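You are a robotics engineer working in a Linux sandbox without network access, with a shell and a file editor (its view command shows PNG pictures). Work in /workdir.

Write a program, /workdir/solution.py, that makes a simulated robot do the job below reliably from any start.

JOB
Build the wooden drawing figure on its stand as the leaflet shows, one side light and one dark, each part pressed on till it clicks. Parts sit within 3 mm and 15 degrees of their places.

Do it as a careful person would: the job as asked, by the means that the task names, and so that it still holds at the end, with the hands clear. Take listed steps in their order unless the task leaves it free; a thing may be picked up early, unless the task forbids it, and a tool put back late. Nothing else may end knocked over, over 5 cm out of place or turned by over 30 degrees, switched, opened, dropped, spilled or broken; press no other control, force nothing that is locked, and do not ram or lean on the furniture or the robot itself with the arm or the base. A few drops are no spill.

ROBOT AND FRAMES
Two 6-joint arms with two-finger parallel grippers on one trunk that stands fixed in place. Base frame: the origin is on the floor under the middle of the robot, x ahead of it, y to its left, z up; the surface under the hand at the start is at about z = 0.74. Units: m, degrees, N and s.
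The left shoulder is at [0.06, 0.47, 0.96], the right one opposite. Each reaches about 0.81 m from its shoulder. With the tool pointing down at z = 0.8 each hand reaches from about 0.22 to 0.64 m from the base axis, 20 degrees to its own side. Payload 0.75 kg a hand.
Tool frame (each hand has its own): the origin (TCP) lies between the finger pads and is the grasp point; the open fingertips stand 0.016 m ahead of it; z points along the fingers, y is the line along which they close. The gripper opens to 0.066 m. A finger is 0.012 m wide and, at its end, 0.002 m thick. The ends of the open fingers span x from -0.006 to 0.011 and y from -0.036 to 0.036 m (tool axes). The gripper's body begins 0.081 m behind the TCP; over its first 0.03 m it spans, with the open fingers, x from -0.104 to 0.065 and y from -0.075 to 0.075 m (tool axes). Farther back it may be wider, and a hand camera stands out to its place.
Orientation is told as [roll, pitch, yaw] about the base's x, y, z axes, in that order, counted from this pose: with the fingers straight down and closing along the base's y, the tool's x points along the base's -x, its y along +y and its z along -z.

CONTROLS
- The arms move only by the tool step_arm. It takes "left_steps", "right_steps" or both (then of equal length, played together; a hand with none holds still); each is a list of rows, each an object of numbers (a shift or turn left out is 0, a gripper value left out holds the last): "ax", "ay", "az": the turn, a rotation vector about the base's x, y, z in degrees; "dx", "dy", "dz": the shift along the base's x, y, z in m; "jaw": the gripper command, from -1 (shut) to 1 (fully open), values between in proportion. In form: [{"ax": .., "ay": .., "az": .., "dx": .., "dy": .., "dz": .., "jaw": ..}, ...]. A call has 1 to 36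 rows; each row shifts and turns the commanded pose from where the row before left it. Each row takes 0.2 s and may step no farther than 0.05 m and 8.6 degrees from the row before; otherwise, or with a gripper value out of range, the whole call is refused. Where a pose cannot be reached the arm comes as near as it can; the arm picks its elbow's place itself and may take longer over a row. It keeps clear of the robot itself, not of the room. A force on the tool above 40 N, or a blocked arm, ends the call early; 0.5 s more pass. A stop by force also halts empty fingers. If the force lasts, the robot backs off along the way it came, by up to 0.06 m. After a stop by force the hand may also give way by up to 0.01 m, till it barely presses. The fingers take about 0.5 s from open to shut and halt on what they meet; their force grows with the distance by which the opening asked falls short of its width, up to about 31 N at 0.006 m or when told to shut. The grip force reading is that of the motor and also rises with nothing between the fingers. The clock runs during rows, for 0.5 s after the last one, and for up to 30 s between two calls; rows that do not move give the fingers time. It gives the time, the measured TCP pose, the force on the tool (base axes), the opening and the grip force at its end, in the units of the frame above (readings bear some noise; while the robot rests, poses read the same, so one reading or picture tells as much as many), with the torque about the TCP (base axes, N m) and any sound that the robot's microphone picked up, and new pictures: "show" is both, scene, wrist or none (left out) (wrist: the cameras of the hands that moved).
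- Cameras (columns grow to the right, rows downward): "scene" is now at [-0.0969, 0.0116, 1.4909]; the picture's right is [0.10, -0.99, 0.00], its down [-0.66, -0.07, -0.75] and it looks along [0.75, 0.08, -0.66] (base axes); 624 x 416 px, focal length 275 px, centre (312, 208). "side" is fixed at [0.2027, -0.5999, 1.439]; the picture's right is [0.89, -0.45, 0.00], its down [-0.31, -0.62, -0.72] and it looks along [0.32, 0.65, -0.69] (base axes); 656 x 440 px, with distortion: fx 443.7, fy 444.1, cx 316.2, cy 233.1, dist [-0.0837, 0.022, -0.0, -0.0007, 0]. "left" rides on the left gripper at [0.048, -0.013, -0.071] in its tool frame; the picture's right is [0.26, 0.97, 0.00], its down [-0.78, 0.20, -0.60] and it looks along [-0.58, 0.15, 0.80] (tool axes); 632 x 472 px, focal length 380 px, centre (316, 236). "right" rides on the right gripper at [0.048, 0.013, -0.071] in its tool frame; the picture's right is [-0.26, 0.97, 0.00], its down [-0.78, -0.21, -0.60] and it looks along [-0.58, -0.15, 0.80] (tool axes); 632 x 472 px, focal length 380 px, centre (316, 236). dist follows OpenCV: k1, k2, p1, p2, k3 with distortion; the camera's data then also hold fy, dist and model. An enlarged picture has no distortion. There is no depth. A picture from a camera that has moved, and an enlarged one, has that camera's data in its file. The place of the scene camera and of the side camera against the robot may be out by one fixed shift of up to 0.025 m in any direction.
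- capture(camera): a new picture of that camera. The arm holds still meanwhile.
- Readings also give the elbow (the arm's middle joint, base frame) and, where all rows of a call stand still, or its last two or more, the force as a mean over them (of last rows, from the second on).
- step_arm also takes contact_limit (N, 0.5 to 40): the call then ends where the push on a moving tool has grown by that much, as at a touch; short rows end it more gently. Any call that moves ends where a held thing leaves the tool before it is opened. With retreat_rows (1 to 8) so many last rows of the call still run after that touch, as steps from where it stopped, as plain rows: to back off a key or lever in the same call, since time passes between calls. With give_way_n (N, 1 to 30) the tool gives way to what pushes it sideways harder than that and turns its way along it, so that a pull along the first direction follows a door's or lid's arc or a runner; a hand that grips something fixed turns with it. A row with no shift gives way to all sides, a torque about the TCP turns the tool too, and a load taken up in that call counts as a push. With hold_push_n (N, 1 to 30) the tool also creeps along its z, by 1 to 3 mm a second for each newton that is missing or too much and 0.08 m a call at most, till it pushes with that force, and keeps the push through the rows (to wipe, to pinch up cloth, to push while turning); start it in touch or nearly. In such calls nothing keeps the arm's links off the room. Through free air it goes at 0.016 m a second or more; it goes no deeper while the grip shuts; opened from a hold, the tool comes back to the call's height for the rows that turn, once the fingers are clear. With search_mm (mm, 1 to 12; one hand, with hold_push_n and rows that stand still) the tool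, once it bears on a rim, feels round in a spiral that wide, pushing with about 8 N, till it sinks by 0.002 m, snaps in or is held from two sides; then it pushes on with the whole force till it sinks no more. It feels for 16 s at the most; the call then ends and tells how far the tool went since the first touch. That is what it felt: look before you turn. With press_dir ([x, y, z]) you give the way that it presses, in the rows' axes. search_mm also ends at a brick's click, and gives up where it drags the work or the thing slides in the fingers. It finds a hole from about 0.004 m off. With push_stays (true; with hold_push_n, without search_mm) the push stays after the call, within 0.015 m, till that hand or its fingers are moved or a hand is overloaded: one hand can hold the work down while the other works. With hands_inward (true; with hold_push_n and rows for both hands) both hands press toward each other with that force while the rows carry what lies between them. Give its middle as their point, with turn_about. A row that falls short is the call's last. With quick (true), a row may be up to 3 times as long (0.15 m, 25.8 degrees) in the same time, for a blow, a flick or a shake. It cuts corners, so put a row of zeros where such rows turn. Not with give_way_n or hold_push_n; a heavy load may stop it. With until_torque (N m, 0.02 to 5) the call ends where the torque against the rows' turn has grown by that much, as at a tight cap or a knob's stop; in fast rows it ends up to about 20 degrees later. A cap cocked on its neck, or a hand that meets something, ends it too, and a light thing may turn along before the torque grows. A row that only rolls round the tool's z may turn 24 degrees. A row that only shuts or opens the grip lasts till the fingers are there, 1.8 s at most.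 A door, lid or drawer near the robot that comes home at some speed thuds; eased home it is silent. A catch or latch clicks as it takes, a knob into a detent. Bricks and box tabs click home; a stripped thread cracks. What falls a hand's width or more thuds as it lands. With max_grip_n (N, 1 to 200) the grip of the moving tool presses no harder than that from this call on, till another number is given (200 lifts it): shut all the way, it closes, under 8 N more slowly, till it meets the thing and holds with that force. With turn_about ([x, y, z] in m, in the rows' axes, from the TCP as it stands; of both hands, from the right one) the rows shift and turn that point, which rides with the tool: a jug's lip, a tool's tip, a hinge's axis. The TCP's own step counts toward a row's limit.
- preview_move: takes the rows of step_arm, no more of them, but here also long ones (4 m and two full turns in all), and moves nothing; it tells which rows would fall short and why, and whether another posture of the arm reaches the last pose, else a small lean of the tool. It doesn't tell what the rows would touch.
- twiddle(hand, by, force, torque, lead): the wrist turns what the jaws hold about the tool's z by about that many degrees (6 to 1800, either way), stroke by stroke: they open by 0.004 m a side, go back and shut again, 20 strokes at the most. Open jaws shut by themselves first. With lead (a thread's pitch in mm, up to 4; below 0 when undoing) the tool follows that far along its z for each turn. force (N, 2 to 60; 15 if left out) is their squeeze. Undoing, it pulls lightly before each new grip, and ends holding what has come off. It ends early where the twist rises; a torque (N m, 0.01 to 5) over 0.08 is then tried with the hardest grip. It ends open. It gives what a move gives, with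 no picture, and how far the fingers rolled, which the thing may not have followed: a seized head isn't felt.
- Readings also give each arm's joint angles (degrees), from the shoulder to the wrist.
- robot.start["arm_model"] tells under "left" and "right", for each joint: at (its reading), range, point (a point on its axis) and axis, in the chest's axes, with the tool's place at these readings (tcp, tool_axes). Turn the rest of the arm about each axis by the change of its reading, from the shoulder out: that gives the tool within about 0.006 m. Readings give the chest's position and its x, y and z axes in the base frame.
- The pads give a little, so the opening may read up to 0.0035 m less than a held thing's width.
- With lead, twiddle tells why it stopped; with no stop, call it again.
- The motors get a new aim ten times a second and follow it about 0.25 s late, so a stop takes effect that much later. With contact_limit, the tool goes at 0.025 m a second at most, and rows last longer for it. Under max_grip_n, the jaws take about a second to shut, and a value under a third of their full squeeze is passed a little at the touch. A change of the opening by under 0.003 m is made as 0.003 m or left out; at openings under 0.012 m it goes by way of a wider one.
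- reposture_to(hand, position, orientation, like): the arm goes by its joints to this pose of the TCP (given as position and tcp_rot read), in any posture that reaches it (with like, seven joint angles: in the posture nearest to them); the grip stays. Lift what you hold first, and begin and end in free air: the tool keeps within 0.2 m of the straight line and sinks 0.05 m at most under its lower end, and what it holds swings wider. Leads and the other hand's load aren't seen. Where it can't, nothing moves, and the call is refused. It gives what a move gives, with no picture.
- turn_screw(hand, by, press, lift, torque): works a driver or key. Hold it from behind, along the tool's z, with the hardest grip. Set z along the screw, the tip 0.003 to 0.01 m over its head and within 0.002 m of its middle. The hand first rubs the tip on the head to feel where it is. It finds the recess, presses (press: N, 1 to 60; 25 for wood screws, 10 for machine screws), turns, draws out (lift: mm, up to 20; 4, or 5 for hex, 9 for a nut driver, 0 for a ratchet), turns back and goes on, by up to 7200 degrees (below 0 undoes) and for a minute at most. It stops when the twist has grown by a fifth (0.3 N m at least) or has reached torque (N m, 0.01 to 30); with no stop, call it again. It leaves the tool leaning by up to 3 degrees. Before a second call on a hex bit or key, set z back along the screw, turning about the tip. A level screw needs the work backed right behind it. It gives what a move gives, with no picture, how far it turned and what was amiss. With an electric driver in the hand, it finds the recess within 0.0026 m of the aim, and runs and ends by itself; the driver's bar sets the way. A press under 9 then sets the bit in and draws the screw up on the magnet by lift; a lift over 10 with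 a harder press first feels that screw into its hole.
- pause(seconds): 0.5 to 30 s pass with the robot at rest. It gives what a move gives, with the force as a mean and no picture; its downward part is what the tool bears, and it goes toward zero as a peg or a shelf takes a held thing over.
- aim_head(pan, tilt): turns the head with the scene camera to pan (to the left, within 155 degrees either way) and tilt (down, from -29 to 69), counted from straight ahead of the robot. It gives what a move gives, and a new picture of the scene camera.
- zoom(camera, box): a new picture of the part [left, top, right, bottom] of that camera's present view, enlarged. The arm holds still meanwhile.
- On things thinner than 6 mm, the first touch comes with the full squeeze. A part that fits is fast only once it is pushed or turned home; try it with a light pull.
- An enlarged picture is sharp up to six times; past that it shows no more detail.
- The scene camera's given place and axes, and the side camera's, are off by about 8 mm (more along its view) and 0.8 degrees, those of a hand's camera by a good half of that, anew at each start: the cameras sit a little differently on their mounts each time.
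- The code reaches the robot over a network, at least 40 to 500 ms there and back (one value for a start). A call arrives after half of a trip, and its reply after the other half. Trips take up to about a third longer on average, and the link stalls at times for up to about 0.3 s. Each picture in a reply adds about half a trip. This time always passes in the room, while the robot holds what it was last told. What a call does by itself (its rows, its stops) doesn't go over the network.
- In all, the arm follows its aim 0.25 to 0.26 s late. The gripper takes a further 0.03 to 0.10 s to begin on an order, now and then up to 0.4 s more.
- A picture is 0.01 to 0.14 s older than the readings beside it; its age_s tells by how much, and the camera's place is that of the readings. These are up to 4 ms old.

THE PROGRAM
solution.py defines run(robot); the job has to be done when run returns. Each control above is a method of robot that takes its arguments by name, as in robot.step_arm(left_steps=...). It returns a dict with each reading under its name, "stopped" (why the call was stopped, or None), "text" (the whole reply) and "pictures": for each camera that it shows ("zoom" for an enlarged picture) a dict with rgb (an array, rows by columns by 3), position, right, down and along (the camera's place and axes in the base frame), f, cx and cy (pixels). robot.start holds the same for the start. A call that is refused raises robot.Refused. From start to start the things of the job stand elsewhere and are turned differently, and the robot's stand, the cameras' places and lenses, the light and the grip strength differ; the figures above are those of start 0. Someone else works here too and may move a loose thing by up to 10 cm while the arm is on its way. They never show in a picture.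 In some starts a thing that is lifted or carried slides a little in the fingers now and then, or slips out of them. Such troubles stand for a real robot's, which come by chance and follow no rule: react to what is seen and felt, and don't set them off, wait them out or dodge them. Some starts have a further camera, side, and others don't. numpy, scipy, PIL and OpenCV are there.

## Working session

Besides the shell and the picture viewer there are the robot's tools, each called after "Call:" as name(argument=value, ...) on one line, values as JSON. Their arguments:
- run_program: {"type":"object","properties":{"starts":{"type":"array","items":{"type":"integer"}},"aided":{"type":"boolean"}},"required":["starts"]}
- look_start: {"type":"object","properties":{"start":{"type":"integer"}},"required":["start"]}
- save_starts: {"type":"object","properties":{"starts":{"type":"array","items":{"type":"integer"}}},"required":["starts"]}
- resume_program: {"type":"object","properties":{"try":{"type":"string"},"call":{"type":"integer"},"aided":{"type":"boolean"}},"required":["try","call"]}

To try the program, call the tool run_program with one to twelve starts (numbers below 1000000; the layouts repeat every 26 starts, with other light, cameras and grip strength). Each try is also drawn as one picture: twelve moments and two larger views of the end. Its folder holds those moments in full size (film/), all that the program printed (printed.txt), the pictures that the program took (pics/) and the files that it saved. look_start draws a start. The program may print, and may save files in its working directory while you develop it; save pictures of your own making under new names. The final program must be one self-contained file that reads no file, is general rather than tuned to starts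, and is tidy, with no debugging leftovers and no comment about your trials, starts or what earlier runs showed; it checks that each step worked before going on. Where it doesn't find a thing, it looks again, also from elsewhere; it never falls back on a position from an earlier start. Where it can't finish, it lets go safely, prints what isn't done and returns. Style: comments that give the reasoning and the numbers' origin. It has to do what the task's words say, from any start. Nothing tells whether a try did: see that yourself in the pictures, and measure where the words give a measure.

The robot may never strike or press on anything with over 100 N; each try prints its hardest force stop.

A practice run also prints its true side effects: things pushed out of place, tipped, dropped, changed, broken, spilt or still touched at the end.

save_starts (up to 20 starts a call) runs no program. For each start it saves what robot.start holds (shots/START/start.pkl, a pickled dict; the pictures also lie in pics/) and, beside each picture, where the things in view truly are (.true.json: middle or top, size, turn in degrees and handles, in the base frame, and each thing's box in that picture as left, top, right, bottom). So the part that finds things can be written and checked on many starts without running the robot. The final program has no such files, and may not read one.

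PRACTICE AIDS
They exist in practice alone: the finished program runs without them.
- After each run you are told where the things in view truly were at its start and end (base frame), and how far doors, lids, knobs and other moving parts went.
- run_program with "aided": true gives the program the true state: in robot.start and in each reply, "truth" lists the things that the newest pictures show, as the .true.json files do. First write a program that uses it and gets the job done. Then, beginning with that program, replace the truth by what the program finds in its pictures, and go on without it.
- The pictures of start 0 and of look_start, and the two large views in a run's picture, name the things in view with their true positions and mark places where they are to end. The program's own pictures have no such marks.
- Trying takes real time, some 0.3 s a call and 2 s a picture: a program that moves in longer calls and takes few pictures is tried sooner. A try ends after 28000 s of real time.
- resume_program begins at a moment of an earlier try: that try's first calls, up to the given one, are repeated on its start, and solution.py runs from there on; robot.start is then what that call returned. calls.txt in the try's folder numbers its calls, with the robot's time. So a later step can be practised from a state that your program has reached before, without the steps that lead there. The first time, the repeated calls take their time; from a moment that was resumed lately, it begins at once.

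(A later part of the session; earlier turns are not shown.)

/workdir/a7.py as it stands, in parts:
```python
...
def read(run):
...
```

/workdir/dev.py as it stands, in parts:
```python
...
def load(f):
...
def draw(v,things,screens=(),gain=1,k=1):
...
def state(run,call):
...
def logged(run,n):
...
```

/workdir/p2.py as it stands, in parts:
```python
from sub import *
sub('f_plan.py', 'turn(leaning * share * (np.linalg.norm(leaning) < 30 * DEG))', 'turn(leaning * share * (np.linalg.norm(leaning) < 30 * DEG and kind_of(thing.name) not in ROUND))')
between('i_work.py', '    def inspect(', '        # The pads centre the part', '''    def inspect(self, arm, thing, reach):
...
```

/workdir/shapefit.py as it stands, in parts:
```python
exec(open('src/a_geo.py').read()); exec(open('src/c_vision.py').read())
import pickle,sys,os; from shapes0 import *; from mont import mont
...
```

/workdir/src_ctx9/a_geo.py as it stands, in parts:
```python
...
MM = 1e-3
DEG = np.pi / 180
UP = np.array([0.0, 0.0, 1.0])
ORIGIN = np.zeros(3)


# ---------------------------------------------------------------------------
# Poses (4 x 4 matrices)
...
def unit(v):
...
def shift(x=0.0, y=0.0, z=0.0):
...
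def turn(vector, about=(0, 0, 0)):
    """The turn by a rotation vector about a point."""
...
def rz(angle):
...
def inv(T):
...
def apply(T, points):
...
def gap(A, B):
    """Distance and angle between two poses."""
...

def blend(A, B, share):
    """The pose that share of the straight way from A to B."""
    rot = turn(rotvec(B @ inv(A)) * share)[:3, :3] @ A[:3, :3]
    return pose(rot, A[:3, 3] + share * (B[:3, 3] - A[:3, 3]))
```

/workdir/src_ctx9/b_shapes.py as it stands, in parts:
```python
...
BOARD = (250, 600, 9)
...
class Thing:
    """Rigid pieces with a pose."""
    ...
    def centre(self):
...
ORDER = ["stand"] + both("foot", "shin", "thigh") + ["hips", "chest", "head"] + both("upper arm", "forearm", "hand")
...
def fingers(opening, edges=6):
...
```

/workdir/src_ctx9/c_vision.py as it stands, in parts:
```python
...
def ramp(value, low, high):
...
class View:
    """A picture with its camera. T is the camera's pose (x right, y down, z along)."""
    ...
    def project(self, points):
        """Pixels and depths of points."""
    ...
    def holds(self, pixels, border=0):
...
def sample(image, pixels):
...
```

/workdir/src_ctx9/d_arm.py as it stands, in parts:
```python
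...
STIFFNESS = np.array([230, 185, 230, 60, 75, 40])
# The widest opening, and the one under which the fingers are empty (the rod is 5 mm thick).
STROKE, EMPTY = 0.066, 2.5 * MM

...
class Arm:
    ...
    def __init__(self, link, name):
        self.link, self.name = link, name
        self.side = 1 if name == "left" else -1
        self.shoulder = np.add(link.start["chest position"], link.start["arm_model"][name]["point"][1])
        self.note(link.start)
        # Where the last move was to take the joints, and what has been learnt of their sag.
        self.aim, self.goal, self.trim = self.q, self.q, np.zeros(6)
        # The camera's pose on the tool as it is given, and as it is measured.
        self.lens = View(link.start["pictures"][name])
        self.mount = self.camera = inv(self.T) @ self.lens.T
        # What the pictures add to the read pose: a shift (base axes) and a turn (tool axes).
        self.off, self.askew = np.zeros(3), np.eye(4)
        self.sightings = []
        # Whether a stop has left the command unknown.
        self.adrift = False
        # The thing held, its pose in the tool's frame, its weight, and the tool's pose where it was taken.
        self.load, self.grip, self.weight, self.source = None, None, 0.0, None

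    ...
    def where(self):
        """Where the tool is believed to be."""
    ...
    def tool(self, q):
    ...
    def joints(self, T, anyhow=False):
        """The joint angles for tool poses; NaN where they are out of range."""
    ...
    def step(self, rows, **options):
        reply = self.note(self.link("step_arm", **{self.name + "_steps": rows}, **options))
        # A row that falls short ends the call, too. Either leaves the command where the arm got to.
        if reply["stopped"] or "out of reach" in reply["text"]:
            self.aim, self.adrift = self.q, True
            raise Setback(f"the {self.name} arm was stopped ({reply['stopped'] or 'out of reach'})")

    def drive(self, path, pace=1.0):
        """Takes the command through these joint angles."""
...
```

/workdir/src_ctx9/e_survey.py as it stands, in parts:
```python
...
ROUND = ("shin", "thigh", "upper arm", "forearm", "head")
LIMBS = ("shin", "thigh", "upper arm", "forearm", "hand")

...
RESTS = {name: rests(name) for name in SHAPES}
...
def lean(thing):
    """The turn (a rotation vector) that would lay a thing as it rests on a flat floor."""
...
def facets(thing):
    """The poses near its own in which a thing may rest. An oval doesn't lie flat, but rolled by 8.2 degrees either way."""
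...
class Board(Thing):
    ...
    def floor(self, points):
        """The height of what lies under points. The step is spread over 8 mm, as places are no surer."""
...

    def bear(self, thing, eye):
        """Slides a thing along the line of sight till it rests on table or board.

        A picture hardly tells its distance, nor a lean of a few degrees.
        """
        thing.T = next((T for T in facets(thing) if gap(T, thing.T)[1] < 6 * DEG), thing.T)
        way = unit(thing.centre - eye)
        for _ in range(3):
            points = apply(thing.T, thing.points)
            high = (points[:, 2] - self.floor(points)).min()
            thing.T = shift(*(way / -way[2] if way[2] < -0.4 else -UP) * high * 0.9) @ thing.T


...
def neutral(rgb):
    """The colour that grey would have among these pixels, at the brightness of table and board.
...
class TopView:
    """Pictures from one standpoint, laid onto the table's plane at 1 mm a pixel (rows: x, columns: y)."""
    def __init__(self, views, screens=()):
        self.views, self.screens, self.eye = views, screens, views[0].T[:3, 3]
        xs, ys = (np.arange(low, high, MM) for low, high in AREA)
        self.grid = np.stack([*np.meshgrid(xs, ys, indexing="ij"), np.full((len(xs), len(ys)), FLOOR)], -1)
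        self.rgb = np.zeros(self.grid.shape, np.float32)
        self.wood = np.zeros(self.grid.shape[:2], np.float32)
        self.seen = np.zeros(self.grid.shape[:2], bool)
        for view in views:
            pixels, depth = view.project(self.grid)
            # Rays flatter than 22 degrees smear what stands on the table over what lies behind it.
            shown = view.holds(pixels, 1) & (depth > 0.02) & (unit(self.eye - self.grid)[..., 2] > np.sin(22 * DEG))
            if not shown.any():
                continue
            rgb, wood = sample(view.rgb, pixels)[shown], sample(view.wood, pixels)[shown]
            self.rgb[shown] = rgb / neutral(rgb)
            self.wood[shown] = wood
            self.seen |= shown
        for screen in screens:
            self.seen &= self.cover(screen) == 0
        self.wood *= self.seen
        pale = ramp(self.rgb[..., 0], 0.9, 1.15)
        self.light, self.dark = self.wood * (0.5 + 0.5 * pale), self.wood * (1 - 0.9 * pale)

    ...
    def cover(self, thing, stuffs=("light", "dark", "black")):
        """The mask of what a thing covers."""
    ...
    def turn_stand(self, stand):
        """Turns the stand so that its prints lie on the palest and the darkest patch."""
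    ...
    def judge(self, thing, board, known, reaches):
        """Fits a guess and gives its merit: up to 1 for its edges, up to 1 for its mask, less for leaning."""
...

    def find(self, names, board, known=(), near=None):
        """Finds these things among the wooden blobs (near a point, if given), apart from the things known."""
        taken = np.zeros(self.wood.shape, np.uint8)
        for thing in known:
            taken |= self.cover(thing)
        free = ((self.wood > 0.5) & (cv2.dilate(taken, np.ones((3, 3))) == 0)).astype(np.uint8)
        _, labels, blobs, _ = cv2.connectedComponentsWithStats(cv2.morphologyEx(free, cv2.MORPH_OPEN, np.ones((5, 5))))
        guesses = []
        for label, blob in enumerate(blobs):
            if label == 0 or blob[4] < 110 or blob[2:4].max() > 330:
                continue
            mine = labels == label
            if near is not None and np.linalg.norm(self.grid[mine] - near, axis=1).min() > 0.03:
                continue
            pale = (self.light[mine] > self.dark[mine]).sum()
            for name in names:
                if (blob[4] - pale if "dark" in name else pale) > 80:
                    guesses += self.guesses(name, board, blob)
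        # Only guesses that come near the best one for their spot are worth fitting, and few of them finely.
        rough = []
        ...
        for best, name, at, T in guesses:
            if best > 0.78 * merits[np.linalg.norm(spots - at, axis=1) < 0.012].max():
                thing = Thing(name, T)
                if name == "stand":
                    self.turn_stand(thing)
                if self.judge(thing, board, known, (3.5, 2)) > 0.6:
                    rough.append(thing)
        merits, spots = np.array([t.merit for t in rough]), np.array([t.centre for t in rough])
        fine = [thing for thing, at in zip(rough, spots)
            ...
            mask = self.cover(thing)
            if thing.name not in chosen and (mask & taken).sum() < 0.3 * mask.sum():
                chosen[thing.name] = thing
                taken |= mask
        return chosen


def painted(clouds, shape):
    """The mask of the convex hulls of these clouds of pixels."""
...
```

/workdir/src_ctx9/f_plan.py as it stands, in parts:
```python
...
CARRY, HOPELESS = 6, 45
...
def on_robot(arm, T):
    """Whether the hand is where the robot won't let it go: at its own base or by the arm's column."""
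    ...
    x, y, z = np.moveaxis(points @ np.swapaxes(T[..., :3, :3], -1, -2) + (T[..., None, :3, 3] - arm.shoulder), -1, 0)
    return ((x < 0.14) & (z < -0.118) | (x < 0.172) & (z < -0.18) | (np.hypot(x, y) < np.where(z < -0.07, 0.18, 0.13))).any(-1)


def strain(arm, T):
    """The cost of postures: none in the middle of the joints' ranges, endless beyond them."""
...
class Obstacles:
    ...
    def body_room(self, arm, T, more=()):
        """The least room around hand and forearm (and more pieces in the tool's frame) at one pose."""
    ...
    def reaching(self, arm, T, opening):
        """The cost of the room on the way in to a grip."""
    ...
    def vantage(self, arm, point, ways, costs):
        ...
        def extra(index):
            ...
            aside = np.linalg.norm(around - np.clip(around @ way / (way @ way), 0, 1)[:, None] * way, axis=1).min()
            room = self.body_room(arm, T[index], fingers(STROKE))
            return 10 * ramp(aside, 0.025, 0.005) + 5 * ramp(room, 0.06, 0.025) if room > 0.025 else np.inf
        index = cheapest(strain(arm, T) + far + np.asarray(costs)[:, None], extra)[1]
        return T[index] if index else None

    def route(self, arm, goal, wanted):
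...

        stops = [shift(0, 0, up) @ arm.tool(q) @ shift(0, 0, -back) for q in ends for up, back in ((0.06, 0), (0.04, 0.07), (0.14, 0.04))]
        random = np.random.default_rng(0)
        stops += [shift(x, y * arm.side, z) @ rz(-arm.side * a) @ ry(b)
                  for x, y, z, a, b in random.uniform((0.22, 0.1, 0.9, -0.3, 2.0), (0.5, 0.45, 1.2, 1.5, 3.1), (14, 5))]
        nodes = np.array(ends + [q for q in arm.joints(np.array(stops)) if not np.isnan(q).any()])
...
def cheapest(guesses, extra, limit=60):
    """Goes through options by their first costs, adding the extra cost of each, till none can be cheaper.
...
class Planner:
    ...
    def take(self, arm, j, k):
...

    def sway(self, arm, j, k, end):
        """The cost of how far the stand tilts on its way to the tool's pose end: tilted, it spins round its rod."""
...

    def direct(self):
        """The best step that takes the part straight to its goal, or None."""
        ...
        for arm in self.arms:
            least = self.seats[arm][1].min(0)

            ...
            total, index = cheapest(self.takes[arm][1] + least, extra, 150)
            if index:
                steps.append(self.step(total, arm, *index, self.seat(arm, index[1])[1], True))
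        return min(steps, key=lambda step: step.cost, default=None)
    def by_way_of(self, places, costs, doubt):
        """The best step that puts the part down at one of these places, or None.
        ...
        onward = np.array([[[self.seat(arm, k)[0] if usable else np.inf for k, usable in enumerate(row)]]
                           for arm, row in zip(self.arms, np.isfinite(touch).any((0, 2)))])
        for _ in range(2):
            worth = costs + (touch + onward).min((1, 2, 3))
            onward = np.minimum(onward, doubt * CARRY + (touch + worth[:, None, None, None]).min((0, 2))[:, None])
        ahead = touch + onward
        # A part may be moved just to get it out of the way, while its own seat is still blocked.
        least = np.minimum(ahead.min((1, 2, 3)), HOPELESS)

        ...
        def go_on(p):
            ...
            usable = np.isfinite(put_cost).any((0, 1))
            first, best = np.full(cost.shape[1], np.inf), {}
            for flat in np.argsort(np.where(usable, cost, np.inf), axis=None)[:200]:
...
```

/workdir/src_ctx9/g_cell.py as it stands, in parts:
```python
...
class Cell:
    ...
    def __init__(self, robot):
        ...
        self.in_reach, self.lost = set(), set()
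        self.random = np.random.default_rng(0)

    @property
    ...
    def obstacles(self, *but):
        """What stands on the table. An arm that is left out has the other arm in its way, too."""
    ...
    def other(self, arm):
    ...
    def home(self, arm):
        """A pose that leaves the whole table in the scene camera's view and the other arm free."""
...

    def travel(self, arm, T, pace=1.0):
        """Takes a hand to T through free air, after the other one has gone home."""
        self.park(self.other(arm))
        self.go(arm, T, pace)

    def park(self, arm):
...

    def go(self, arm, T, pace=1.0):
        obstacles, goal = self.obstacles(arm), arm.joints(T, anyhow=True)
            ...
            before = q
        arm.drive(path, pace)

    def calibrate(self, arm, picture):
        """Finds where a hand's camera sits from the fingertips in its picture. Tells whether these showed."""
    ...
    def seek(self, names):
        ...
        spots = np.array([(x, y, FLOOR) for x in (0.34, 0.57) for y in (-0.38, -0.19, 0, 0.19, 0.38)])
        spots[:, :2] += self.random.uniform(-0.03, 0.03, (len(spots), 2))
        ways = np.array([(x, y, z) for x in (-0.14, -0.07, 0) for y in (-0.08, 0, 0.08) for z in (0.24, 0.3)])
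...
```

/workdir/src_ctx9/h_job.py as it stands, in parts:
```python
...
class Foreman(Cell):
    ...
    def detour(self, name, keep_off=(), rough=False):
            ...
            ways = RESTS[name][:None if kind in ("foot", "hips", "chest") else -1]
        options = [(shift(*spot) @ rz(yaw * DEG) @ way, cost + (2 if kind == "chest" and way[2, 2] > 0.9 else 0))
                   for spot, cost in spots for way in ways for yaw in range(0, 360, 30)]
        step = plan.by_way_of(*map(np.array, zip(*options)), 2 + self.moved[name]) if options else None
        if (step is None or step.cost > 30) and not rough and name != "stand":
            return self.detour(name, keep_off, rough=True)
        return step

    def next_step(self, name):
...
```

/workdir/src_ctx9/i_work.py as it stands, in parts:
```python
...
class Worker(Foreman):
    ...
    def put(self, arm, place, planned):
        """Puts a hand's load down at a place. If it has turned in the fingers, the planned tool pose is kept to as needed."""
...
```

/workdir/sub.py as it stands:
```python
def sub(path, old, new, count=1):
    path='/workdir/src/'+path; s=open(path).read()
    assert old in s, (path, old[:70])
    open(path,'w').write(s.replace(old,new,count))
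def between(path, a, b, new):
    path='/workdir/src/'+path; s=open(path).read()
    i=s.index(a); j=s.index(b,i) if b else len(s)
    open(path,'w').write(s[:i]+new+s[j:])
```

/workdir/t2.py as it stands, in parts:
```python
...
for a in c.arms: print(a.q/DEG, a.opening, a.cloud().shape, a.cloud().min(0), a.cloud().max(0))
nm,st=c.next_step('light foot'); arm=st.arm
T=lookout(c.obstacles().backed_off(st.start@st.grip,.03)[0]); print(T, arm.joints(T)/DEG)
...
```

```bash
cd /workdir; cat > p1.py <<'EOF'
from sub import *
# random generator
sub('a_geo.py','ORIGIN = np.zeros(3)\n','ORIGIN = np.zeros(3)\n# Chance keeps a second try at something from being just like the first.\nRANDOM = np.random.default_rng(0)\n')
sub('g_cell.py','        self.random = np.random.default_rng(0)\n','')
sub('g_cell.py','self.random.uniform','RANDOM.uniform')
sub('f_plan.py','        random = np.random.default_rng(0)\n','')
sub('f_plan.py','in random.uniform(','in RANDOM.uniform(')
# empty fingers, barred poses
sub('d_arm.py','''# The widest opening, and the one under which the fingers are empty (the rod is 5 mm thick).
STROKE, EMPTY = 0.066, 2.5 * MM''','''# The widest opening, and the one under which the fingers are empty (the 5 mm rod reads as little as 2 mm).
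STROKE, EMPTY = 0.066, 1 * MM''')
sub('d_arm.py','''        # Whether a stop has left the command unknown.
        self.adrift = False
''','''        # Whether a stop has left the command unknown; and the poses beyond which the robot wouldn't go.
        self.adrift, self.barred = False, []
''')
sub('d_arm.py','''            self.aim, self.adrift = self.q, True
''','''            self.aim, self.adrift = self.q, True
            self.barred += [self.T] * ("would meet" in reply["text"])
''')
sub('f_plan.py','''    return ((x < 0.14) & (z < -0.118) | (x < 0.172) & (z < -0.18) | (np.hypot(x, y) < np.where(z < -0.07, 0.18, 0.13))).any(-1)
''','''    meets = ((x < 0.14) & (z < -0.118) | (x < 0.172) & (z < -0.18) | (np.hypot(x, y) < np.where(z < -0.07, 0.18, 0.13))).any(-1)
    for barred in arm.barred:
        meets |= (np.linalg.norm(T[..., :3, 3] - barred[:3, 3], axis=-1) < 0.03) & alike(T, barred, 18)
    return meets
''')
sub('a_geo.py','''def blend(A''','''def alike(A, B, degrees):
    """Whether poses A are turned by less than this against B."""
    return np.einsum("...ij,ij", A[..., :3, :3], B[:3, :3]) > 1 + 2 * np.cos(degrees * DEG)


def blend(A''')
sub('f_plan.py','''            room = self.body_room(arm, T[index], fingers(STROKE))
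            return 10 * ramp(aside, 0.025, 0.005) + 5 * ramp(room, 0.06, 0.025) if room > 0.025 else np.inf
        index = cheapest(strain(arm, T) + far + np.asarray(costs)[:, None], extra)[1]''','''            room = self.body_room(arm, T[index], fingers(STROKE))
            if room < 0.025 or on_robot(arm, shift(-0.03, 0, -0.03) @ T[index]):
                return np.inf
            return 10 * ramp(aside, 0.025, 0.005) + 5 * ramp(room, 0.06, 0.025)
        index = cheapest(strain(arm, T) + far + (costs + RANDOM.uniform(0, 0.5, len(ways)))[:, None], extra, 120)[1]''')
# the stand's sway
between('f_plan.py','    def sway(self','    def direct(self','''    def sway(self, arm, starts, ends):
        """The cost of how far the stand tilts halfway between tool poses for each grip: tilted, it spins round its rod."""
        if self.name != "stand":
            return 0
        halfway = arm.tool((arm.joints(starts, anyhow=True) + arm.joints(ends, anyhow=True)) / 2)
        return (np.arccos(np.clip((halfway @ inv(self.grips.poses))[..., 2, 2], -1, 1)) / (8 * DEG)) ** 2

''')
between('f_plan.py','''            least = self.seats[arm][1].min(0)''','''            if index:
                steps.append(self.step(total, arm, *index''','''            T, cost, _ = self.takes[arm]
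            least = self.seats[arm][1].min(0)

            def extra(index):
                seat = self.seat(arm, index[1])[0]
                return seat if np.isinf(seat) else seat - least[index[1]] + self.take(arm, *index)
            total, index = cheapest(cost + least + self.sway(arm, T, self.seats[arm][0][0]), extra, 150)
''')
sub('f_plan.py','''                           for arm, row in zip(self.arms, np.isfinite(touch).any((0, 2)))])
        for _ in range(2):
            worth = costs + (touch + onward).min((1, 2, 3))
            onward = np.minimum(onward, doubt * CARRY + (touch + worth[:, None, None, None]).min((0, 2))[:, None])
''','''                           for arm, row in zip(self.arms, np.isfinite(touch).any((0, 2)))])
        onward = onward + np.stack([self.sway(arm, there[arm][0], self.seats[arm][0][0]) + np.zeros_like(there[arm][1])
                                    for arm in self.arms], 1)
        for _ in range(2):
            worth = costs + (touch + onward).min((1, 2, 3))
            onward = np.minimum(onward, doubt * CARRY + (touch + worth[:, None, None, None]).min((0, 2))[:, None])
''')
between('f_plan.py','''            first, best = np.full(cost.shape[1], np.inf), {}''','''            if index:
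                p, j, k = index''','''            # For each grip, the cost of the best way to take the part with it, and that way.
            first, best = np.full(cost.shape[1], np.inf), np.zeros(cost.shape[1], int)
            for flat in np.argsort(np.where(usable, cost, np.inf), axis=None)[:200]:
                j, k = np.unravel_index(flat, cost.shape)
                if usable[k] and np.isfinite(cost[j, k]) and np.isinf(first[k]):
                    first[k], best[k] = cost[j, k] + self.take(arm, j, k), j
            carry = first + put_cost + upset + self.sway(arm, self.takes[arm][0][best, np.arange(len(best))], put)
            total, index = cheapest(carry + (costs + least)[:, None, None],
                                    lambda index: go_on(index[0]) + self.obstacles.reaching(arm, put[index], opening[index]), 200)
''')
sub('f_plan.py','''            if name == "stand":
                pressing = hold.cost + ((lean - 70) / 30) ** 2 if lean > 20 else np.inf
            if (hold.overlap >= 9 or pressing < np.inf)''','''            if name == "stand":
                # The hand's camera has to see the stand's base.
                pressing = hold.cost + ((lean - 70) / 30) ** 2 if lean > (70 if flip else 20) else np.inf
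            if (hold.overlap >= 9 and name != "stand" or pressing < np.inf)''')
sub('h_job.py','''        options = [(shift(*spot) @ rz(yaw * DEG) @ way, cost + (2 if kind == "chest" and way[2, 2] > 0.9 else 0))
                   for spot, cost in spots for way in ways for yaw in range(0, 360, 30)]
        step = plan.by_way_of(*map(np.array, zip(*options)), 2 + self.moved[name]) if options else None
''','''        options = [(shift(*spot) @ rz(yaw * DEG) @ way, cost + (2 if kind == "chest" and way[2, 2] > 0.9 else 0))
                   for spot, cost in spots for way in ways for yaw in range(0, 360, 30)]
        if name == "stand":
            # Each carry is to leave less of a turn for the next.
            options = [(T, gap(T, self.site)[1] / (20 * DEG)) for T, _ in options]
        step = plan.by_way_of(*map(np.array, zip(*options)), 2 + self.moved[name]) if options else None
''')
sub('g_cell.py','''    def travel(self, arm, T, pace=1.0):
        """Takes a hand to T through free air, after the other one has gone home."""
        self.park(self.other(arm))
        self.go(arm, T, pace)
''','''    def travel(self, arm, T):
        """Takes a hand to T through free air, after the other one has gone home."""
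        self.park(self.other(arm))
        self.go(arm, T)
''')
sub('g_cell.py','def go(self, arm, T, pace=1.0):','def go(self, arm, T):')
sub('g_cell.py','''        arm.drive(path, pace)

    def calibrate''','''        # Under the stand's weight, fast joints rub so hard that it reads as a blow.
        arm.drive(path, 0.45 if arm.weight else 1)

    def calibrate''')
# top view: fingers don't count for the colours
between('e_survey.py','''        for view in views:
            pixels, depth = view.project(self.grid)''','''        pale = ramp(''','''        free = sum((self.cover(screen) for screen in screens), np.zeros(self.seen.shape)) == 0
        for view in views:
            pixels, depth = view.project(self.grid)
            # Rays flatter than 22 degrees smear what stands on the table over what lies behind it.
            shown = free & view.holds(pixels, 1) & (depth > 0.02) & (unit(self.eye - self.grid)[..., 2] > np.sin(22 * DEG))
            if not shown.any():
                continue
            rgb, wood = sample(view.rgb, pixels)[shown], sample(view.wood, pixels)[shown]
            self.rgb[shown] = rgb / neutral(rgb)
            self.wood[shown] = wood
            self.seen |= shown
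''')
sub('e_survey.py','''    def bear(self, thing, eye):''','''    def tipped(self, thing):
        """A flat thing's pose; and, if it lies across the edge, the pose that it has when tipped onto the table."""
        inside = self.inside(apply(thing.T, thing.points))
        if inside.min() > -10 * MM or inside.max() < -4 * MM or thing.name == "stand":
            return [thing.T]
        inward = unit(self.inside(thing.centre + np.eye(3) * MM) - self.inside(thing.centre))
        slope = np.arcsin(min(BOARD[2] * MM / (-inside.min() - 3 * MM), 0.45))
        return [thing.T, turn(np.cross(inward, UP) * slope, thing.centre) @ thing.T]

    def bear(self, thing, eye):''')
sub('e_survey.py','''            if best > 0.78 * merits[np.linalg.norm(spots - at, axis=1) < 0.012].max():
                thing = Thing(name, T)
                if name == "stand":
                    self.turn_stand(thing)
                if self.judge(thing, board, known, (3.5, 2)) > 0.6:
                    rough.append(thing)
''','''            if best > 0.78 * merits[np.linalg.norm(spots - at, axis=1) < 0.012].max():
                for thing in [Thing(name, way) for way in board.tipped(Thing(name, T))]:
                    if name == "stand":
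                        self.turn_stand(thing)
                    if self.judge(thing, board, known, (3.5, 2)) > 0.6:
                        rough.append(thing)
''')
EOF
python3 p1.py; cat > t14.py <<'EOF'
from dev import *
c=state('034_start37',131)
v,things,screens=logged('034_start37',31)
hand=Thing('hand',screens[0][1],fingers(.05))
print(c.things['light foot'].centre, lean(c.things['light foot'])/DEG)
top=TopView([v],[hand])
t=c.things['light foot']; m=top.cover(t)>0; print(top.seen[m].mean())
f=top.find(['light foot'],c.board,[x for x in c.things.values() if x is not t])
for n,x in f.items(): print(n,x.merit,x.score,x.centre*1000,lean(x)/DEG)
cv2.imwrite('v/a.png',np.hstack([draw(v,list(f.values()),[hand]),cv2.resize(np.clip(top.rgb[330:530,500:700,::-1]*128,0,255).astype(np.uint8),(472,472))]))
EOF
export OMP_NUM_THREADS=1; python3 t14.py; ls runs/034_start37/state*; ls runs/034_start37/pics | sed -n 1,100p | tr '\n' ' '
```

```text
[0.64 0.04 0.75] [-0. -0.  0.]
0.3087818696883853
runs/034_start37/state0009.pkl
runs/034_start37/state0039.pkl
runs/034_start37/state0060.pkl
runs/034_start37/state0083.pkl
runs/034_start37/state0086.pkl
runs/034_start37/state0115.pkl
runs/034_start37/state0123.pkl
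runs/034_start37/state0131.pkl
runs/034_start37/state0134.pkl
runs/034_start37/state0141.pkl
runs/034_start37/state0144.pkl
runs/034_start37/state0151.pkl
runs/034_start37/state0154.pkl
runs/034_start37/state0161.pkl
runs/034_start37/state0164.pkl
runs/034_start37/state0171.pkl
runs/034_start37/state0179.pkl
000_left.json 000_left.png 000_right.json 000_right.png 000_scene.json 000_scene.png 000_side.json 000_side.png 003_scene.json 003_scene.png 004_zoom.json 004_zoom.png 005_zoom.json 005_zoom.png 006_zoom.json 006_zoom.png 007_zoom.json 007_zoom.png 008_zoom.json 008_zoom.png 009_zoom.json 009_zoom.png 014_right.json 014_right.png 016_right.json 016_right.png 018_right.json 018_right.png 025_right.json 025_right.png 029_right.json 029_right.png 031_right.json 031_right.png 042_zoom.json 042_zoom.png 043_zoom.json 043_zoom.png 044_zoom.json 044_zoom.png 045_zoom.json 045_zoom.png 046_zoom.json 046_zoom.png 047_zoom.json 047_zoom.png 052_left.json 052_left.png 054_left.json 054_left.png 056_left.json 056_left.png 062_left.json 062_left.png 065_left.json 065_left.png 067_left.json 067_left.png 073_left.json 073_left.png 077_left.json 077_left.png 080_left.json 080_left.png 082_left.json 082_left.png 090_left.json 090_left.png 093_left.json 093_left.png 095_left.json 095_left.png 101_left.json 101_left.png 105_left.json 105_left.png 109_left.json 109_left.png 111_left.json 111_left.png 113_left.json 113_left.png 119_left.json 119_left.png 121_left.json 121_left.png 123_left.json 123_left.png 130_left.json 130_left.png 132_zoom.json 132_zoom.png 133_zoom.json 133_zoom.png 134_zoom.json 134_zoom.png 135_zoom.json 135_zoom.png 136_zoom.json 136_zoom.png 
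```

```bash
cd /workdir; cat > p2.py <<'EOF'
from sub import *
sub('e_survey.py','''        free = sum((self.cover(screen) for screen in screens), np.zeros(self.seen.shape)) == 0
        for view in views:
            pixels, depth = view.project(self.grid)
''','''        for view in views:
            pixels, depth = view.project(self.grid)
            hidden = painted([view.project(apply(screen.T, piece.points))[0] for screen in screens for piece in screen.pieces],
                             view.wood.shape)
            free = sample(cv2.dilate(hidden, np.ones((7, 7))), pixels) == 0
''')
EOF
python3 p2.py; export OMP_NUM_THREADS=1; python3 t14.py
```

```text
[0.64 0.04 0.75] [-0. -0.  0.]
0.3087818696883853
```

View /workdir/v/a.png

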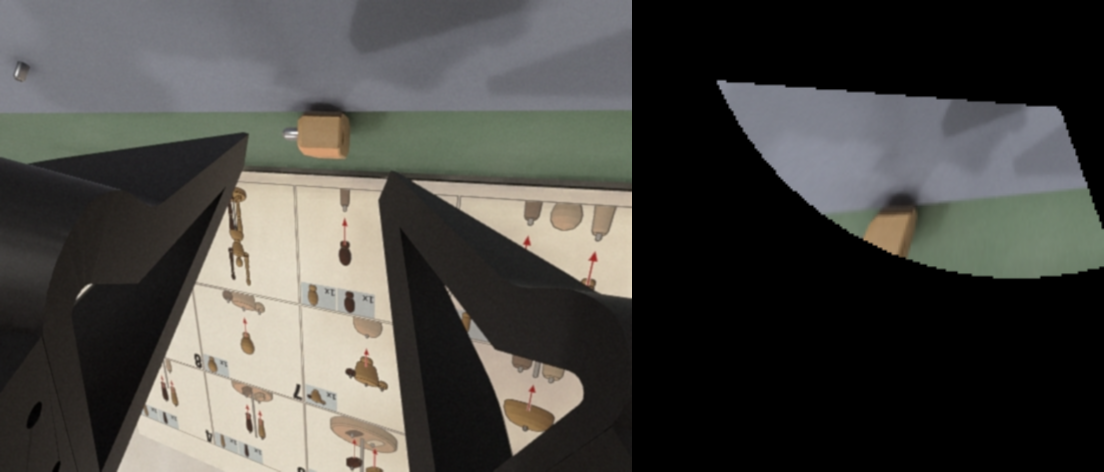

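```bash
cd /workdir; python3 - <<'EOF'
from sub import *
sub('e_survey.py','''        for screen in screens:
            self.seen &= self.cover(screen) == 0
        self.wood *= self.seen
''','') if 'self.wood *= self.seen' in open('src/e_survey.py').read() else None
EOF
cat > t15.py <<'EOF'
from dev import *
c=state('034_start37',131)
for first in (4,42,132):
    views=[View(load('runs/034_start37/pics/%03d_zoom.png'%k)) for k in range(first,first+6)]
    for v in views: v.T=c.scene_fix@v.T
    top=TopView(views); t0=time.time()
    f=top.find(ORDER,c.board)
    print(first,time.time()-t0,' '.join('%s:%.2f'%(n,x.merit) for n,x in f.items()))
    for n in ('light foot','hips','chest'):
        x=f[n]; print('  ',n,x.merit,x.score,x.centre*1000,lean(x)/DEG)
    if first==4:
        x=f['light foot']; v=min(views,key=lambda v:np.abs(v.project(x.centre)[0]-v.size/2).max())
        cv2.imwrite('v/a.png',draw(v,list(f.values()),k=2))
EOF
export OMP_NUM_THREADS=1; python3 t15.py
```

```text
4 35.45817947387695 head:1.79 chest:1.77 dark shin:1.76 light shin:1.76 light thigh:1.75 dark upper arm:1.74 hips:1.73 dark thigh:1.71 light upper arm:1.71 light hand:1.70 dark hand:1.70 dark foot:1.67 dark forearm:1.67 light forearm:1.65 stand:1.53 light foot:1.11
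   light foot 1.1075296087546382 0.5884958574330311 [624.96  47.68 755.47] [ -9.6  -25.49   0.  ]
   hips 1.7254697185657555 0.9508741357767926 [638.16 130.92 757.98] [ -7.06 -22.69   0.  ]
   chest 1.7747284200159983 0.8936991399186899 [609.59 -45.17 763.65] [ 7.9  -2.12  0.  ]
42 35.11166214942932 head:1.79 dark shin:1.77 light thigh:1.76 light shin:1.75 dark upper arm:1.75 dark thigh:1.72 hips:1.71 light upper arm:1.71 dark hand:1.71 chest:1.70 light hand:1.69 dark forearm:1.67 dark foot:1.66 light forearm:1.64 stand:1.53 light foot:1.08
   light foot 1.0802096656934084 0.533079371536181 [625.86  49.3  755.19] [ -6.11 -26.72   0.  ]
   hips 1.714542777863803 0.941176024083714 [638.   131.51 757.95] [ -4.34 -21.51   0.  ]
   chest 1.6974831234298877 0.8184484531653426 [ 388.4  -308.97  755.06] [ 7.19 -3.89  0.  ]
132 25.563450813293457 head:1.78 light shin:1.77 dark shin:1.76 hips:1.74 dark upper arm:1.74 stand:1.73 light upper arm:1.72 dark thigh:1.72 dark hand:1.71 light hand:1.69 chest:1.69 light thigh:1.67 dark forearm:1.66 dark foot:1.63 light forearm:1.63 light foot:1.12
   light foot 1.117003383437754 0.5725866509249639 [625.78  49.3  755.23] [ -6.66 -26.98   0.  ]
   hips 1.7404278447520933 0.9082474289149856 [466.95 276.02 765.14] [-0.21 -8.07  0.  ]
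   chest 1.6893967848565805 0.8085751673416692 [ 388.39 -308.95  755.06] [ 7.19 -3.9   0.  ]
```

View /workdir/v/a.png

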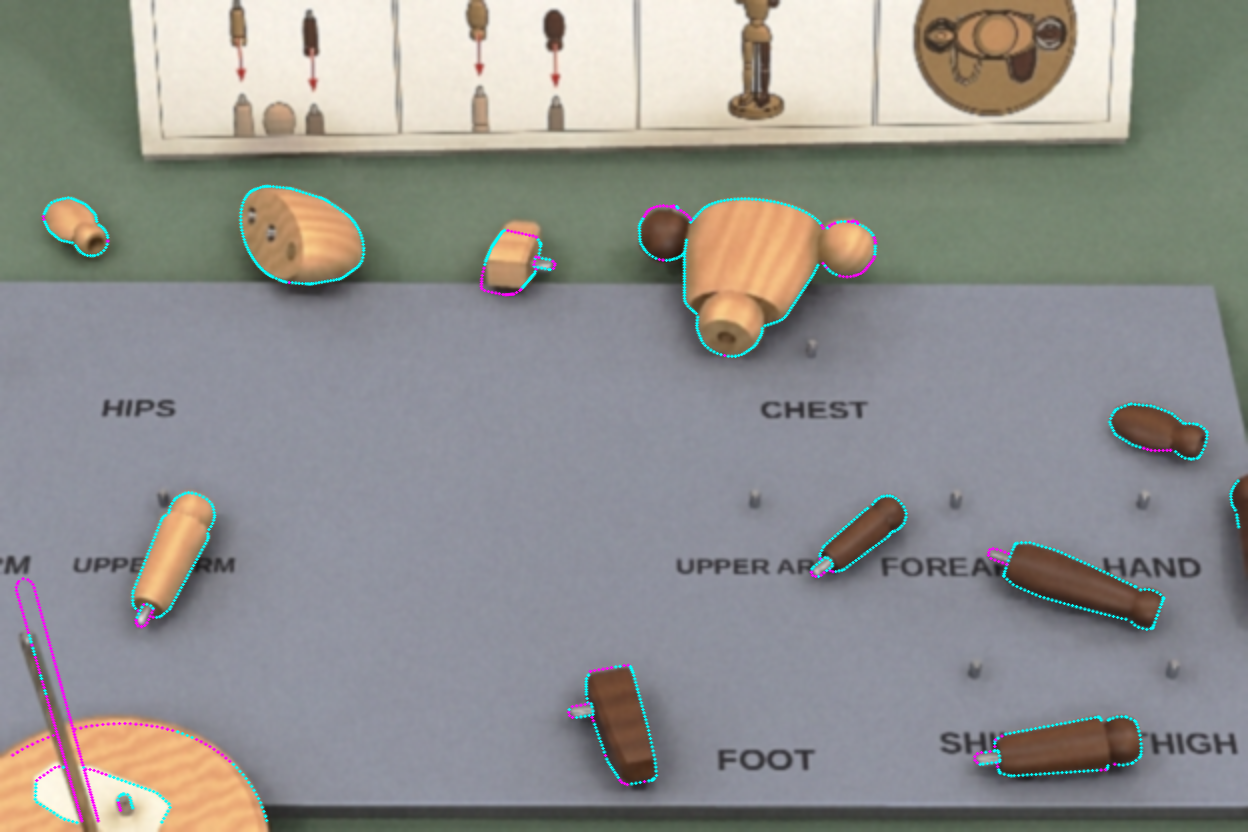

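```bash
cd /workdir; cat > p3.py <<'EOF'
from sub import *
sub('e_survey.py',''' or inside.max() < -4 * MM or thing.name == "stand":''',''' or inside.max() < -4 * MM:''')
sub('e_survey.py','''    def find(self, names, board, known=(), near=None):
        """Finds these things among the wooden blobs (near a point, if given), apart from the things known."""
''','''    def second_guess(self, thing, board, known):
        """Tries a thing that fits poorly in all its rests and turns about the same spot."""
        at = np.r_[thing.centre[:2], board.floor(thing.centre)]
        guesses = [Thing(thing.name, T) for way in RESTS[thing.name] for yaw in range(0, 360, 30)
                   for T in board.tipped(Thing(thing.name, shift(*at) @ rz(yaw * DEG) @ way))]
        guesses.sort(key=lambda guess: -self.judge(guess, board, known, (5, 3.5, 2)))
        return max([thing, *guesses[:4]], key=lambda guess: self.judge(guess, board, known, (3, 2, 1.5, 1)))

    def find(self, names, board, known=(), decoys=()):
        """Finds these things among the wooden blobs, apart from the things known. Decoys are finds that proved wrong."""
''')
sub('e_survey.py','''            if near is not None and np.linalg.norm(self.grid[mine] - near, axis=1).min() > 0.03:
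                continue
''','')
sub('e_survey.py','''            if thing.name not in chosen and (mask & taken).sum() < 0.3 * mask.sum():
                chosen[thing.name] = thing
                taken |= mask
''','''            if thing.name in chosen or (mask & taken).sum() > 0.3 * mask.sum():
                continue
            if thing.merit < CONVINCING and thing.name != "stand":
                thing = self.second_guess(thing, board, [*known, *chosen.values()])
            if thing.merit > CONVINCING or all(np.linalg.norm(thing.centre - decoy.centre) > 0.02
                                               for decoy in decoys if decoy.name == thing.name):
                chosen[thing.name] = thing
                taken |= self.cover(thing)
''')
sub('e_survey.py','''LIMBS = (''','''# Parts in plain view reach a merit of 1.6 to 1.8, look-alikes up to 1.4.
CONVINCING = 1.5
LIMBS = (''')
EOF
python3 p3.py; grep -n "near=" src/*.py; export OMP_NUM_THREADS=1; python3 t15.py
```

```text
4 34.47890543937683 head:1.79 chest:1.77 dark shin:1.76 light shin:1.76 light thigh:1.75 dark upper arm:1.74 hips:1.73 dark thigh:1.71 light upper arm:1.71 light hand:1.70 dark hand:1.70 dark foot:1.67 dark forearm:1.67 light forearm:1.65 stand:1.53 light foot:1.31
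   light foot 1.3122832057941995 0.7596656712054727 [624.46  46.86 757.58] [-10.65 -33.27   0.  ]
   hips 1.7254697185657555 0.9508741357767926 [638.16 130.92 757.98] [ -7.06 -22.69   0.  ]
   chest 1.7747284200159983 0.8936991399186899 [609.59 -45.17 763.65] [ 7.9  -2.12  0.  ]
42 33.83528447151184 head:1.79 dark shin:1.77 light thigh:1.76 light shin:1.75 dark upper arm:1.75 dark thigh:1.72 hips:1.71 light upper arm:1.71 dark hand:1.71 chest:1.70 light hand:1.69 dark forearm:1.67 dark foot:1.66 light forearm:1.64 stand:1.53 light foot:1.31
   light foot 1.3100916996454373 0.7588527035565661 [624.32  46.79 757.72] [-10.22 -33.98   0.  ]
   hips 1.714542777863803 0.941176024083714 [638.   131.51 757.95] [ -4.34 -21.51   0.  ]
   chest 1.6974831234298877 0.8184484531653426 [ 388.4  -308.97  755.06] [ 7.19 -3.89  0.  ]
132 29.94012689590454 head:1.78 light shin:1.77 dark shin:1.76 hips:1.74 dark upper arm:1.74 stand:1.73 light upper arm:1.72 dark thigh:1.72 dark hand:1.71 light hand:1.69 chest:1.69 light thigh:1.67 dark forearm:1.66 dark foot:1.63 light forearm:1.63 light foot:1.30
   light foot 1.3026210899343091 0.7448111774446383 [624.37  46.72 757.82] [-10.63 -34.22   0.  ]
   hips 1.7404278447520933 0.9082474289149856 [466.95 276.02 765.14] [-0.21 -8.07  0.  ]
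   chest 1.6893967848565805 0.8085751673416692 [ 388.39 -308.95  755.06] [ 7.19 -3.9   0.  ]
```

View /workdir/v/a.png

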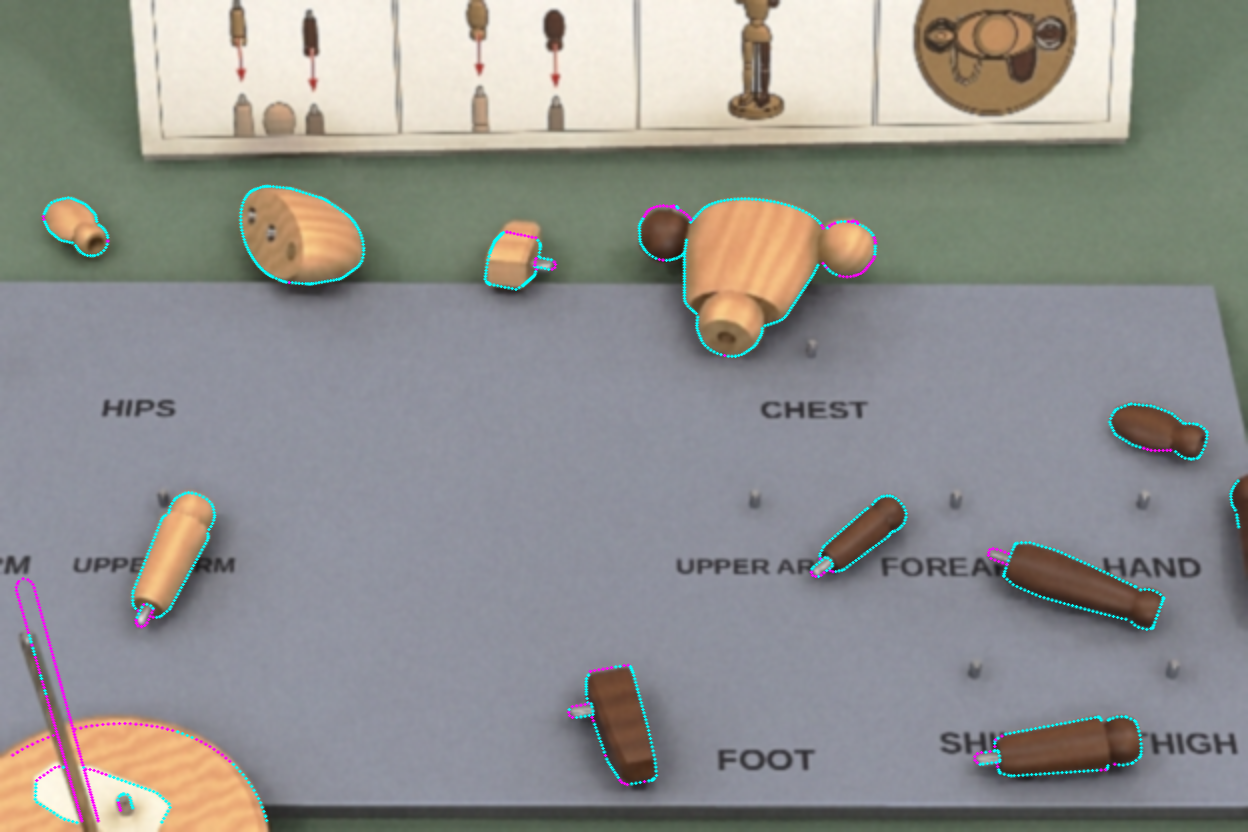

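```bash
cd /workdir; cat > t16.py <<'EOF'
from dev import *
c=state('034_start37',131)
views=[View(load('runs/034_start37/pics/%03d_zoom.png'%k)) for k in range(4,10)]
for v in views: v.T=c.scene_fix@v.T
top=TopView(views)
known=[t for t in state('034_start37',9).things.values() if t.name!='light foot']
x=top.find(['light foot'],c.board,known)['light foot']
print(x.merit,c.board.inside(x.centre), c.board.inside(apply(x.T,x.points)).min())
heel=apply(x.T,(0,.01,.008))
for a in (0,6,10,14,18,22,26,30):
    g=Thing(x.name,turn(unit(lean(x))*a*DEG,heel)@x.T)
    top.judge(g,c.board,known,(2,1.5,1)); print(a,g.merit,g.score,g.centre*1000,lean(g)/DEG)
st=state('034_start37',9).things['stand']; print(st.T[:3,3],lean(st)/DEG,c.board.inside(st.T[:3,3]),c.board.inside(apply(st.T,st.points)).min())
for a in (0,3,6,9):
    g=Thing('stand',turn((0,-a*DEG,0),st.T[:3,3])@st.T); top.judge(g,c.board,[],(3.5,2));top.judge(g,c.board,[],(2,1.5,1)); print(a,g.merit,g.score,g.T[:3,3]*1000,lean(g)/DEG)
EOF
export OMP_NUM_THREADS=1; python3 t16.py
```

```text
1.6208677235124302 -0.011163168158859593 -0.032621268272748194
0 1.6198328929494514 0.8724668842537716 [633.93  44.5  753.53] [ -0.81 -23.1    0.  ]
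6 1.6127410163403972 0.8649444657275697 [633.92  44.45 753.55] [ -0.91 -23.16   0.  ]
10 1.4033527757987339 0.6655235667448066 [635.99  44.47 752.51] [ -0.78 -19.49   0.  ]
14 1.2658567735154072 0.5729196558755696 [640.45  44.58 750.74] [ -1.59 -12.09   0.  ]
18 1.1958789935024932 0.5260971389114841 [642.14  45.02 750.7 ] [-2.98 -7.14  0.  ]
22 1.1472353761266416 0.4969526355338102 [640.44  44.91 753.85] [-0. -0.  0.]
26 1.0598771182802866 0.43191685359764187 [643.77  45.07 752.21] [-0.  0.  0.]
30 0.9774531854725136 0.40751078804037555 [642.18  45.07 755.02] [-0.83  7.49  0.  ]
[0.34 0.17 0.75] [-0.  0.  0.] -0.03300268535335432 -0.08800180474508601
0 1.491298505474432 0.7344347326054473 [338.83 173.04 749.  ] [-0.  0.  0.]
3 1.4935706550711414 0.7367068822021566 [338.83 173.04 749.  ] [-0.  0.  0.]
6 1.4933399992792151 0.7364762264102301 [338.83 173.04 749.  ] [-0.  0.  0.]
9 1.4995131536879143 0.7440624281326197 [338.83 173.03 749.  ] [-0.  0.  0.]
```

```bash
cd /workdir; cat > p4.py <<'EOF'
from sub import *
between('e_survey.py','    def second_guess(self','    def find(self, names','''    def second_guess(self, thing, board, known):
        """Tries a thing that fits poorly in all its rests and turns about the same spot, then in poses near the best."""
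        at = np.r_[thing.centre[:2], board.floor(thing.centre)]
        guesses = [Thing(thing.name, T) for way in RESTS[thing.name] for yaw in range(0, 360, 30)
                   for T in board.tipped(Thing(thing.name, shift(*at) @ rz(yaw * DEG) @ way))]
        guesses.sort(key=lambda guess: -self.judge(guess, board, known, (5, 3.5, 2)))
        thing = max([thing, *guesses[:4]], key=lambda guess: self.judge(guess, board, known, (3, 2, 1.5, 1)))
        for _ in range(30):
            jolt = shift(*RANDOM.normal(0, 1.5 * MM, 3)) @ turn(RANDOM.normal(0, 8 * DEG, 3), thing.centre)
            guess = Thing(thing.name, jolt @ thing.T)
            if thing.merit < CONVINCING + 0.1 and self.judge(guess, board, known, (3, 2, 1.5, 1)) > thing.merit:
                thing = guess
        return thing

''')
sub('e_survey.py','''        A picture hardly tells its distance, nor a lean of a few degrees.
        """
        thing.T = next((T for T in facets(thing) if gap(T, thing.T)[1] < 6 * DEG), thing.T)''','''        A picture hardly tells its distance, nor a small part's lean of a few degrees.
        """
        slight = (2.5 if thing.name == "stand" else 6) * DEG
        thing.T = next((T for T in facets(thing) if gap(T, thing.T)[1] < slight), thing.T)''')
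EOF
python3 p4.py; sed -i "s/for n in ('light foot','hips','chest')/for n in ('light foot','stand')/" t15.py; export OMP_NUM_THREADS=1; python3 t15.py
```

```text
4 39.29359030723572 head:1.79 chest:1.77 dark shin:1.76 light shin:1.76 light thigh:1.75 dark upper arm:1.74 hips:1.73 dark thigh:1.71 light upper arm:1.71 light hand:1.70 dark hand:1.70 dark foot:1.67 dark forearm:1.67 light forearm:1.65 stand:1.63 light foot:1.32
   light foot 1.317523519706766 0.7621899346911927 [624.47  46.85 757.63] [-11.39 -33.11   0.  ]
   stand 1.6290541835837529 0.7736703085306761 [340.85 173.76 754.81] [-0.78  5.56  0.  ]
42 35.82512664794922 head:1.79 dark shin:1.77 light thigh:1.76 light shin:1.75 dark upper arm:1.75 dark thigh:1.72 hips:1.71 light upper arm:1.71 dark hand:1.71 chest:1.70 light hand:1.69 dark forearm:1.67 dark foot:1.66 light forearm:1.64 stand:1.63 light foot:1.32
   light foot 1.3196297198531972 0.7611552897517597 [624.54  46.8  757.53] [-10.35 -33.21   0.  ]
   stand 1.632928542875692 0.7769674420215212 [340.85 173.74 754.81] [-0.77  5.54  0.  ]
132 32.32597732543945 head:1.78 light shin:1.77 dark shin:1.76 hips:1.74 dark upper arm:1.74 stand:1.73 light upper arm:1.72 dark thigh:1.72 dark hand:1.71 light hand:1.69 chest:1.69 light thigh:1.67 dark forearm:1.66 dark foot:1.63 light forearm:1.63 light foot:1.31
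   light foot 1.3097434177629408 0.75201031505362 [624.39  46.74 757.86] [-11.15 -34.13   0.  ]
   stand 1.73457234052308 0.8519984975208856 [434.51  -5.27 758.05] [ 0.  0. -0.]
```

```bash
cd /workdir; cat > p5.py <<'EOF'
from sub import *
between('e_survey.py','    def second_guess(self','    def find(self, names','''    def second_guess(self, thing, board, known):
        """Tries a thing that fits poorly in all its rests and turns about its spot, then in poses near the best."""
        at = np.r_[thing.centre[:2], board.floor(thing.centre)]
        flats = [shift(*at) @ rz(yaw * DEG) @ way for way in RESTS[thing.name] for yaw in range(0, 360, 30)]
        for _ in range(3):
            guesses = [Thing(thing.name, T) for flat in flats for T in board.tipped(Thing(thing.name, flat))]
            guesses.sort(key=lambda guess: -self.judge(guess, board, known, (4, 2.5, 2)))
            thing = max([thing, *guesses[:4]], key=lambda guess: self.judge(guess, board, known, (2, 1.5, 1)))
            if thing.merit > CONVINCING:
                break
            flats = [shift(x * MM, y * MM) @ turn((0, 0, yaw * DEG), thing.centre) @ facets(thing)[0]
                     for x, y, yaw in RANDOM.normal(0, (6, 4, 12), (12, 3))]
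        return thing

''')
EOF
python3 p5.py; cat > t17.py <<'EOF'
from dev import *
c=state('034_start37',131)
views=[View(load('runs/034_start37/pics/%03d_zoom.png'%k)) for k in range(4,10)]
for v in views: v.T=c.scene_fix@v.T
top=TopView(views)
known=[t for t in state('034_start37',9).things.values() if t.name!='light foot']
for k in range(6):
  for call in (9,131):
    t=state('034_start37',call).things['light foot']; top.judge(t,c.board,known,(2,1)); t0=time.time()
    x=top.second_guess(t,c.board,known); print('%.2f %.2f'%(t.merit,x.merit),x.centre*1000,lean(x)/DEG,'%.1fs'%(time.time()-t0))
EOF
export OMP_NUM_THREADS=1; python3 t17.py
```

```text
1.21 1.62 [633.94  44.47 753.54] [ -0.72 -23.09   0.  ] 3.3s
1.19 1.62 [633.97  44.51 753.5 ] [ -0.71 -22.96   0.  ] 1.9s
1.21 1.62 [633.94  44.47 753.54] [ -0.72 -23.09   0.  ] 3.1s
1.19 1.62 [633.97  44.51 753.5 ] [ -0.71 -22.96   0.  ] 2.0s
1.21 1.62 [633.94  44.47 753.54] [ -0.72 -23.09   0.  ] 3.1s
1.19 1.62 [633.97  44.51 753.5 ] [ -0.71 -22.96   0.  ] 1.5s
1.21 1.62 [633.94  44.47 753.54] [ -0.72 -23.09   0.  ] 2.4s
1.19 1.62 [633.97  44.51 753.5 ] [ -0.71 -22.96   0.  ] 1.9s
1.21 1.62 [633.94  44.47 753.54] [ -0.72 -23.09   0.  ] 3.1s
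1.19 1.62 [633.97  44.51 753.5 ] [ -0.71 -22.96   0.  ] 1.8s
1.21 1.62 [633.94  44.47 753.54] [ -0.72 -23.09   0.  ] 2.4s
1.19 1.62 [633.97  44.51 753.5 ] [ -0.71 -22.96   0.  ] 1.4s
```

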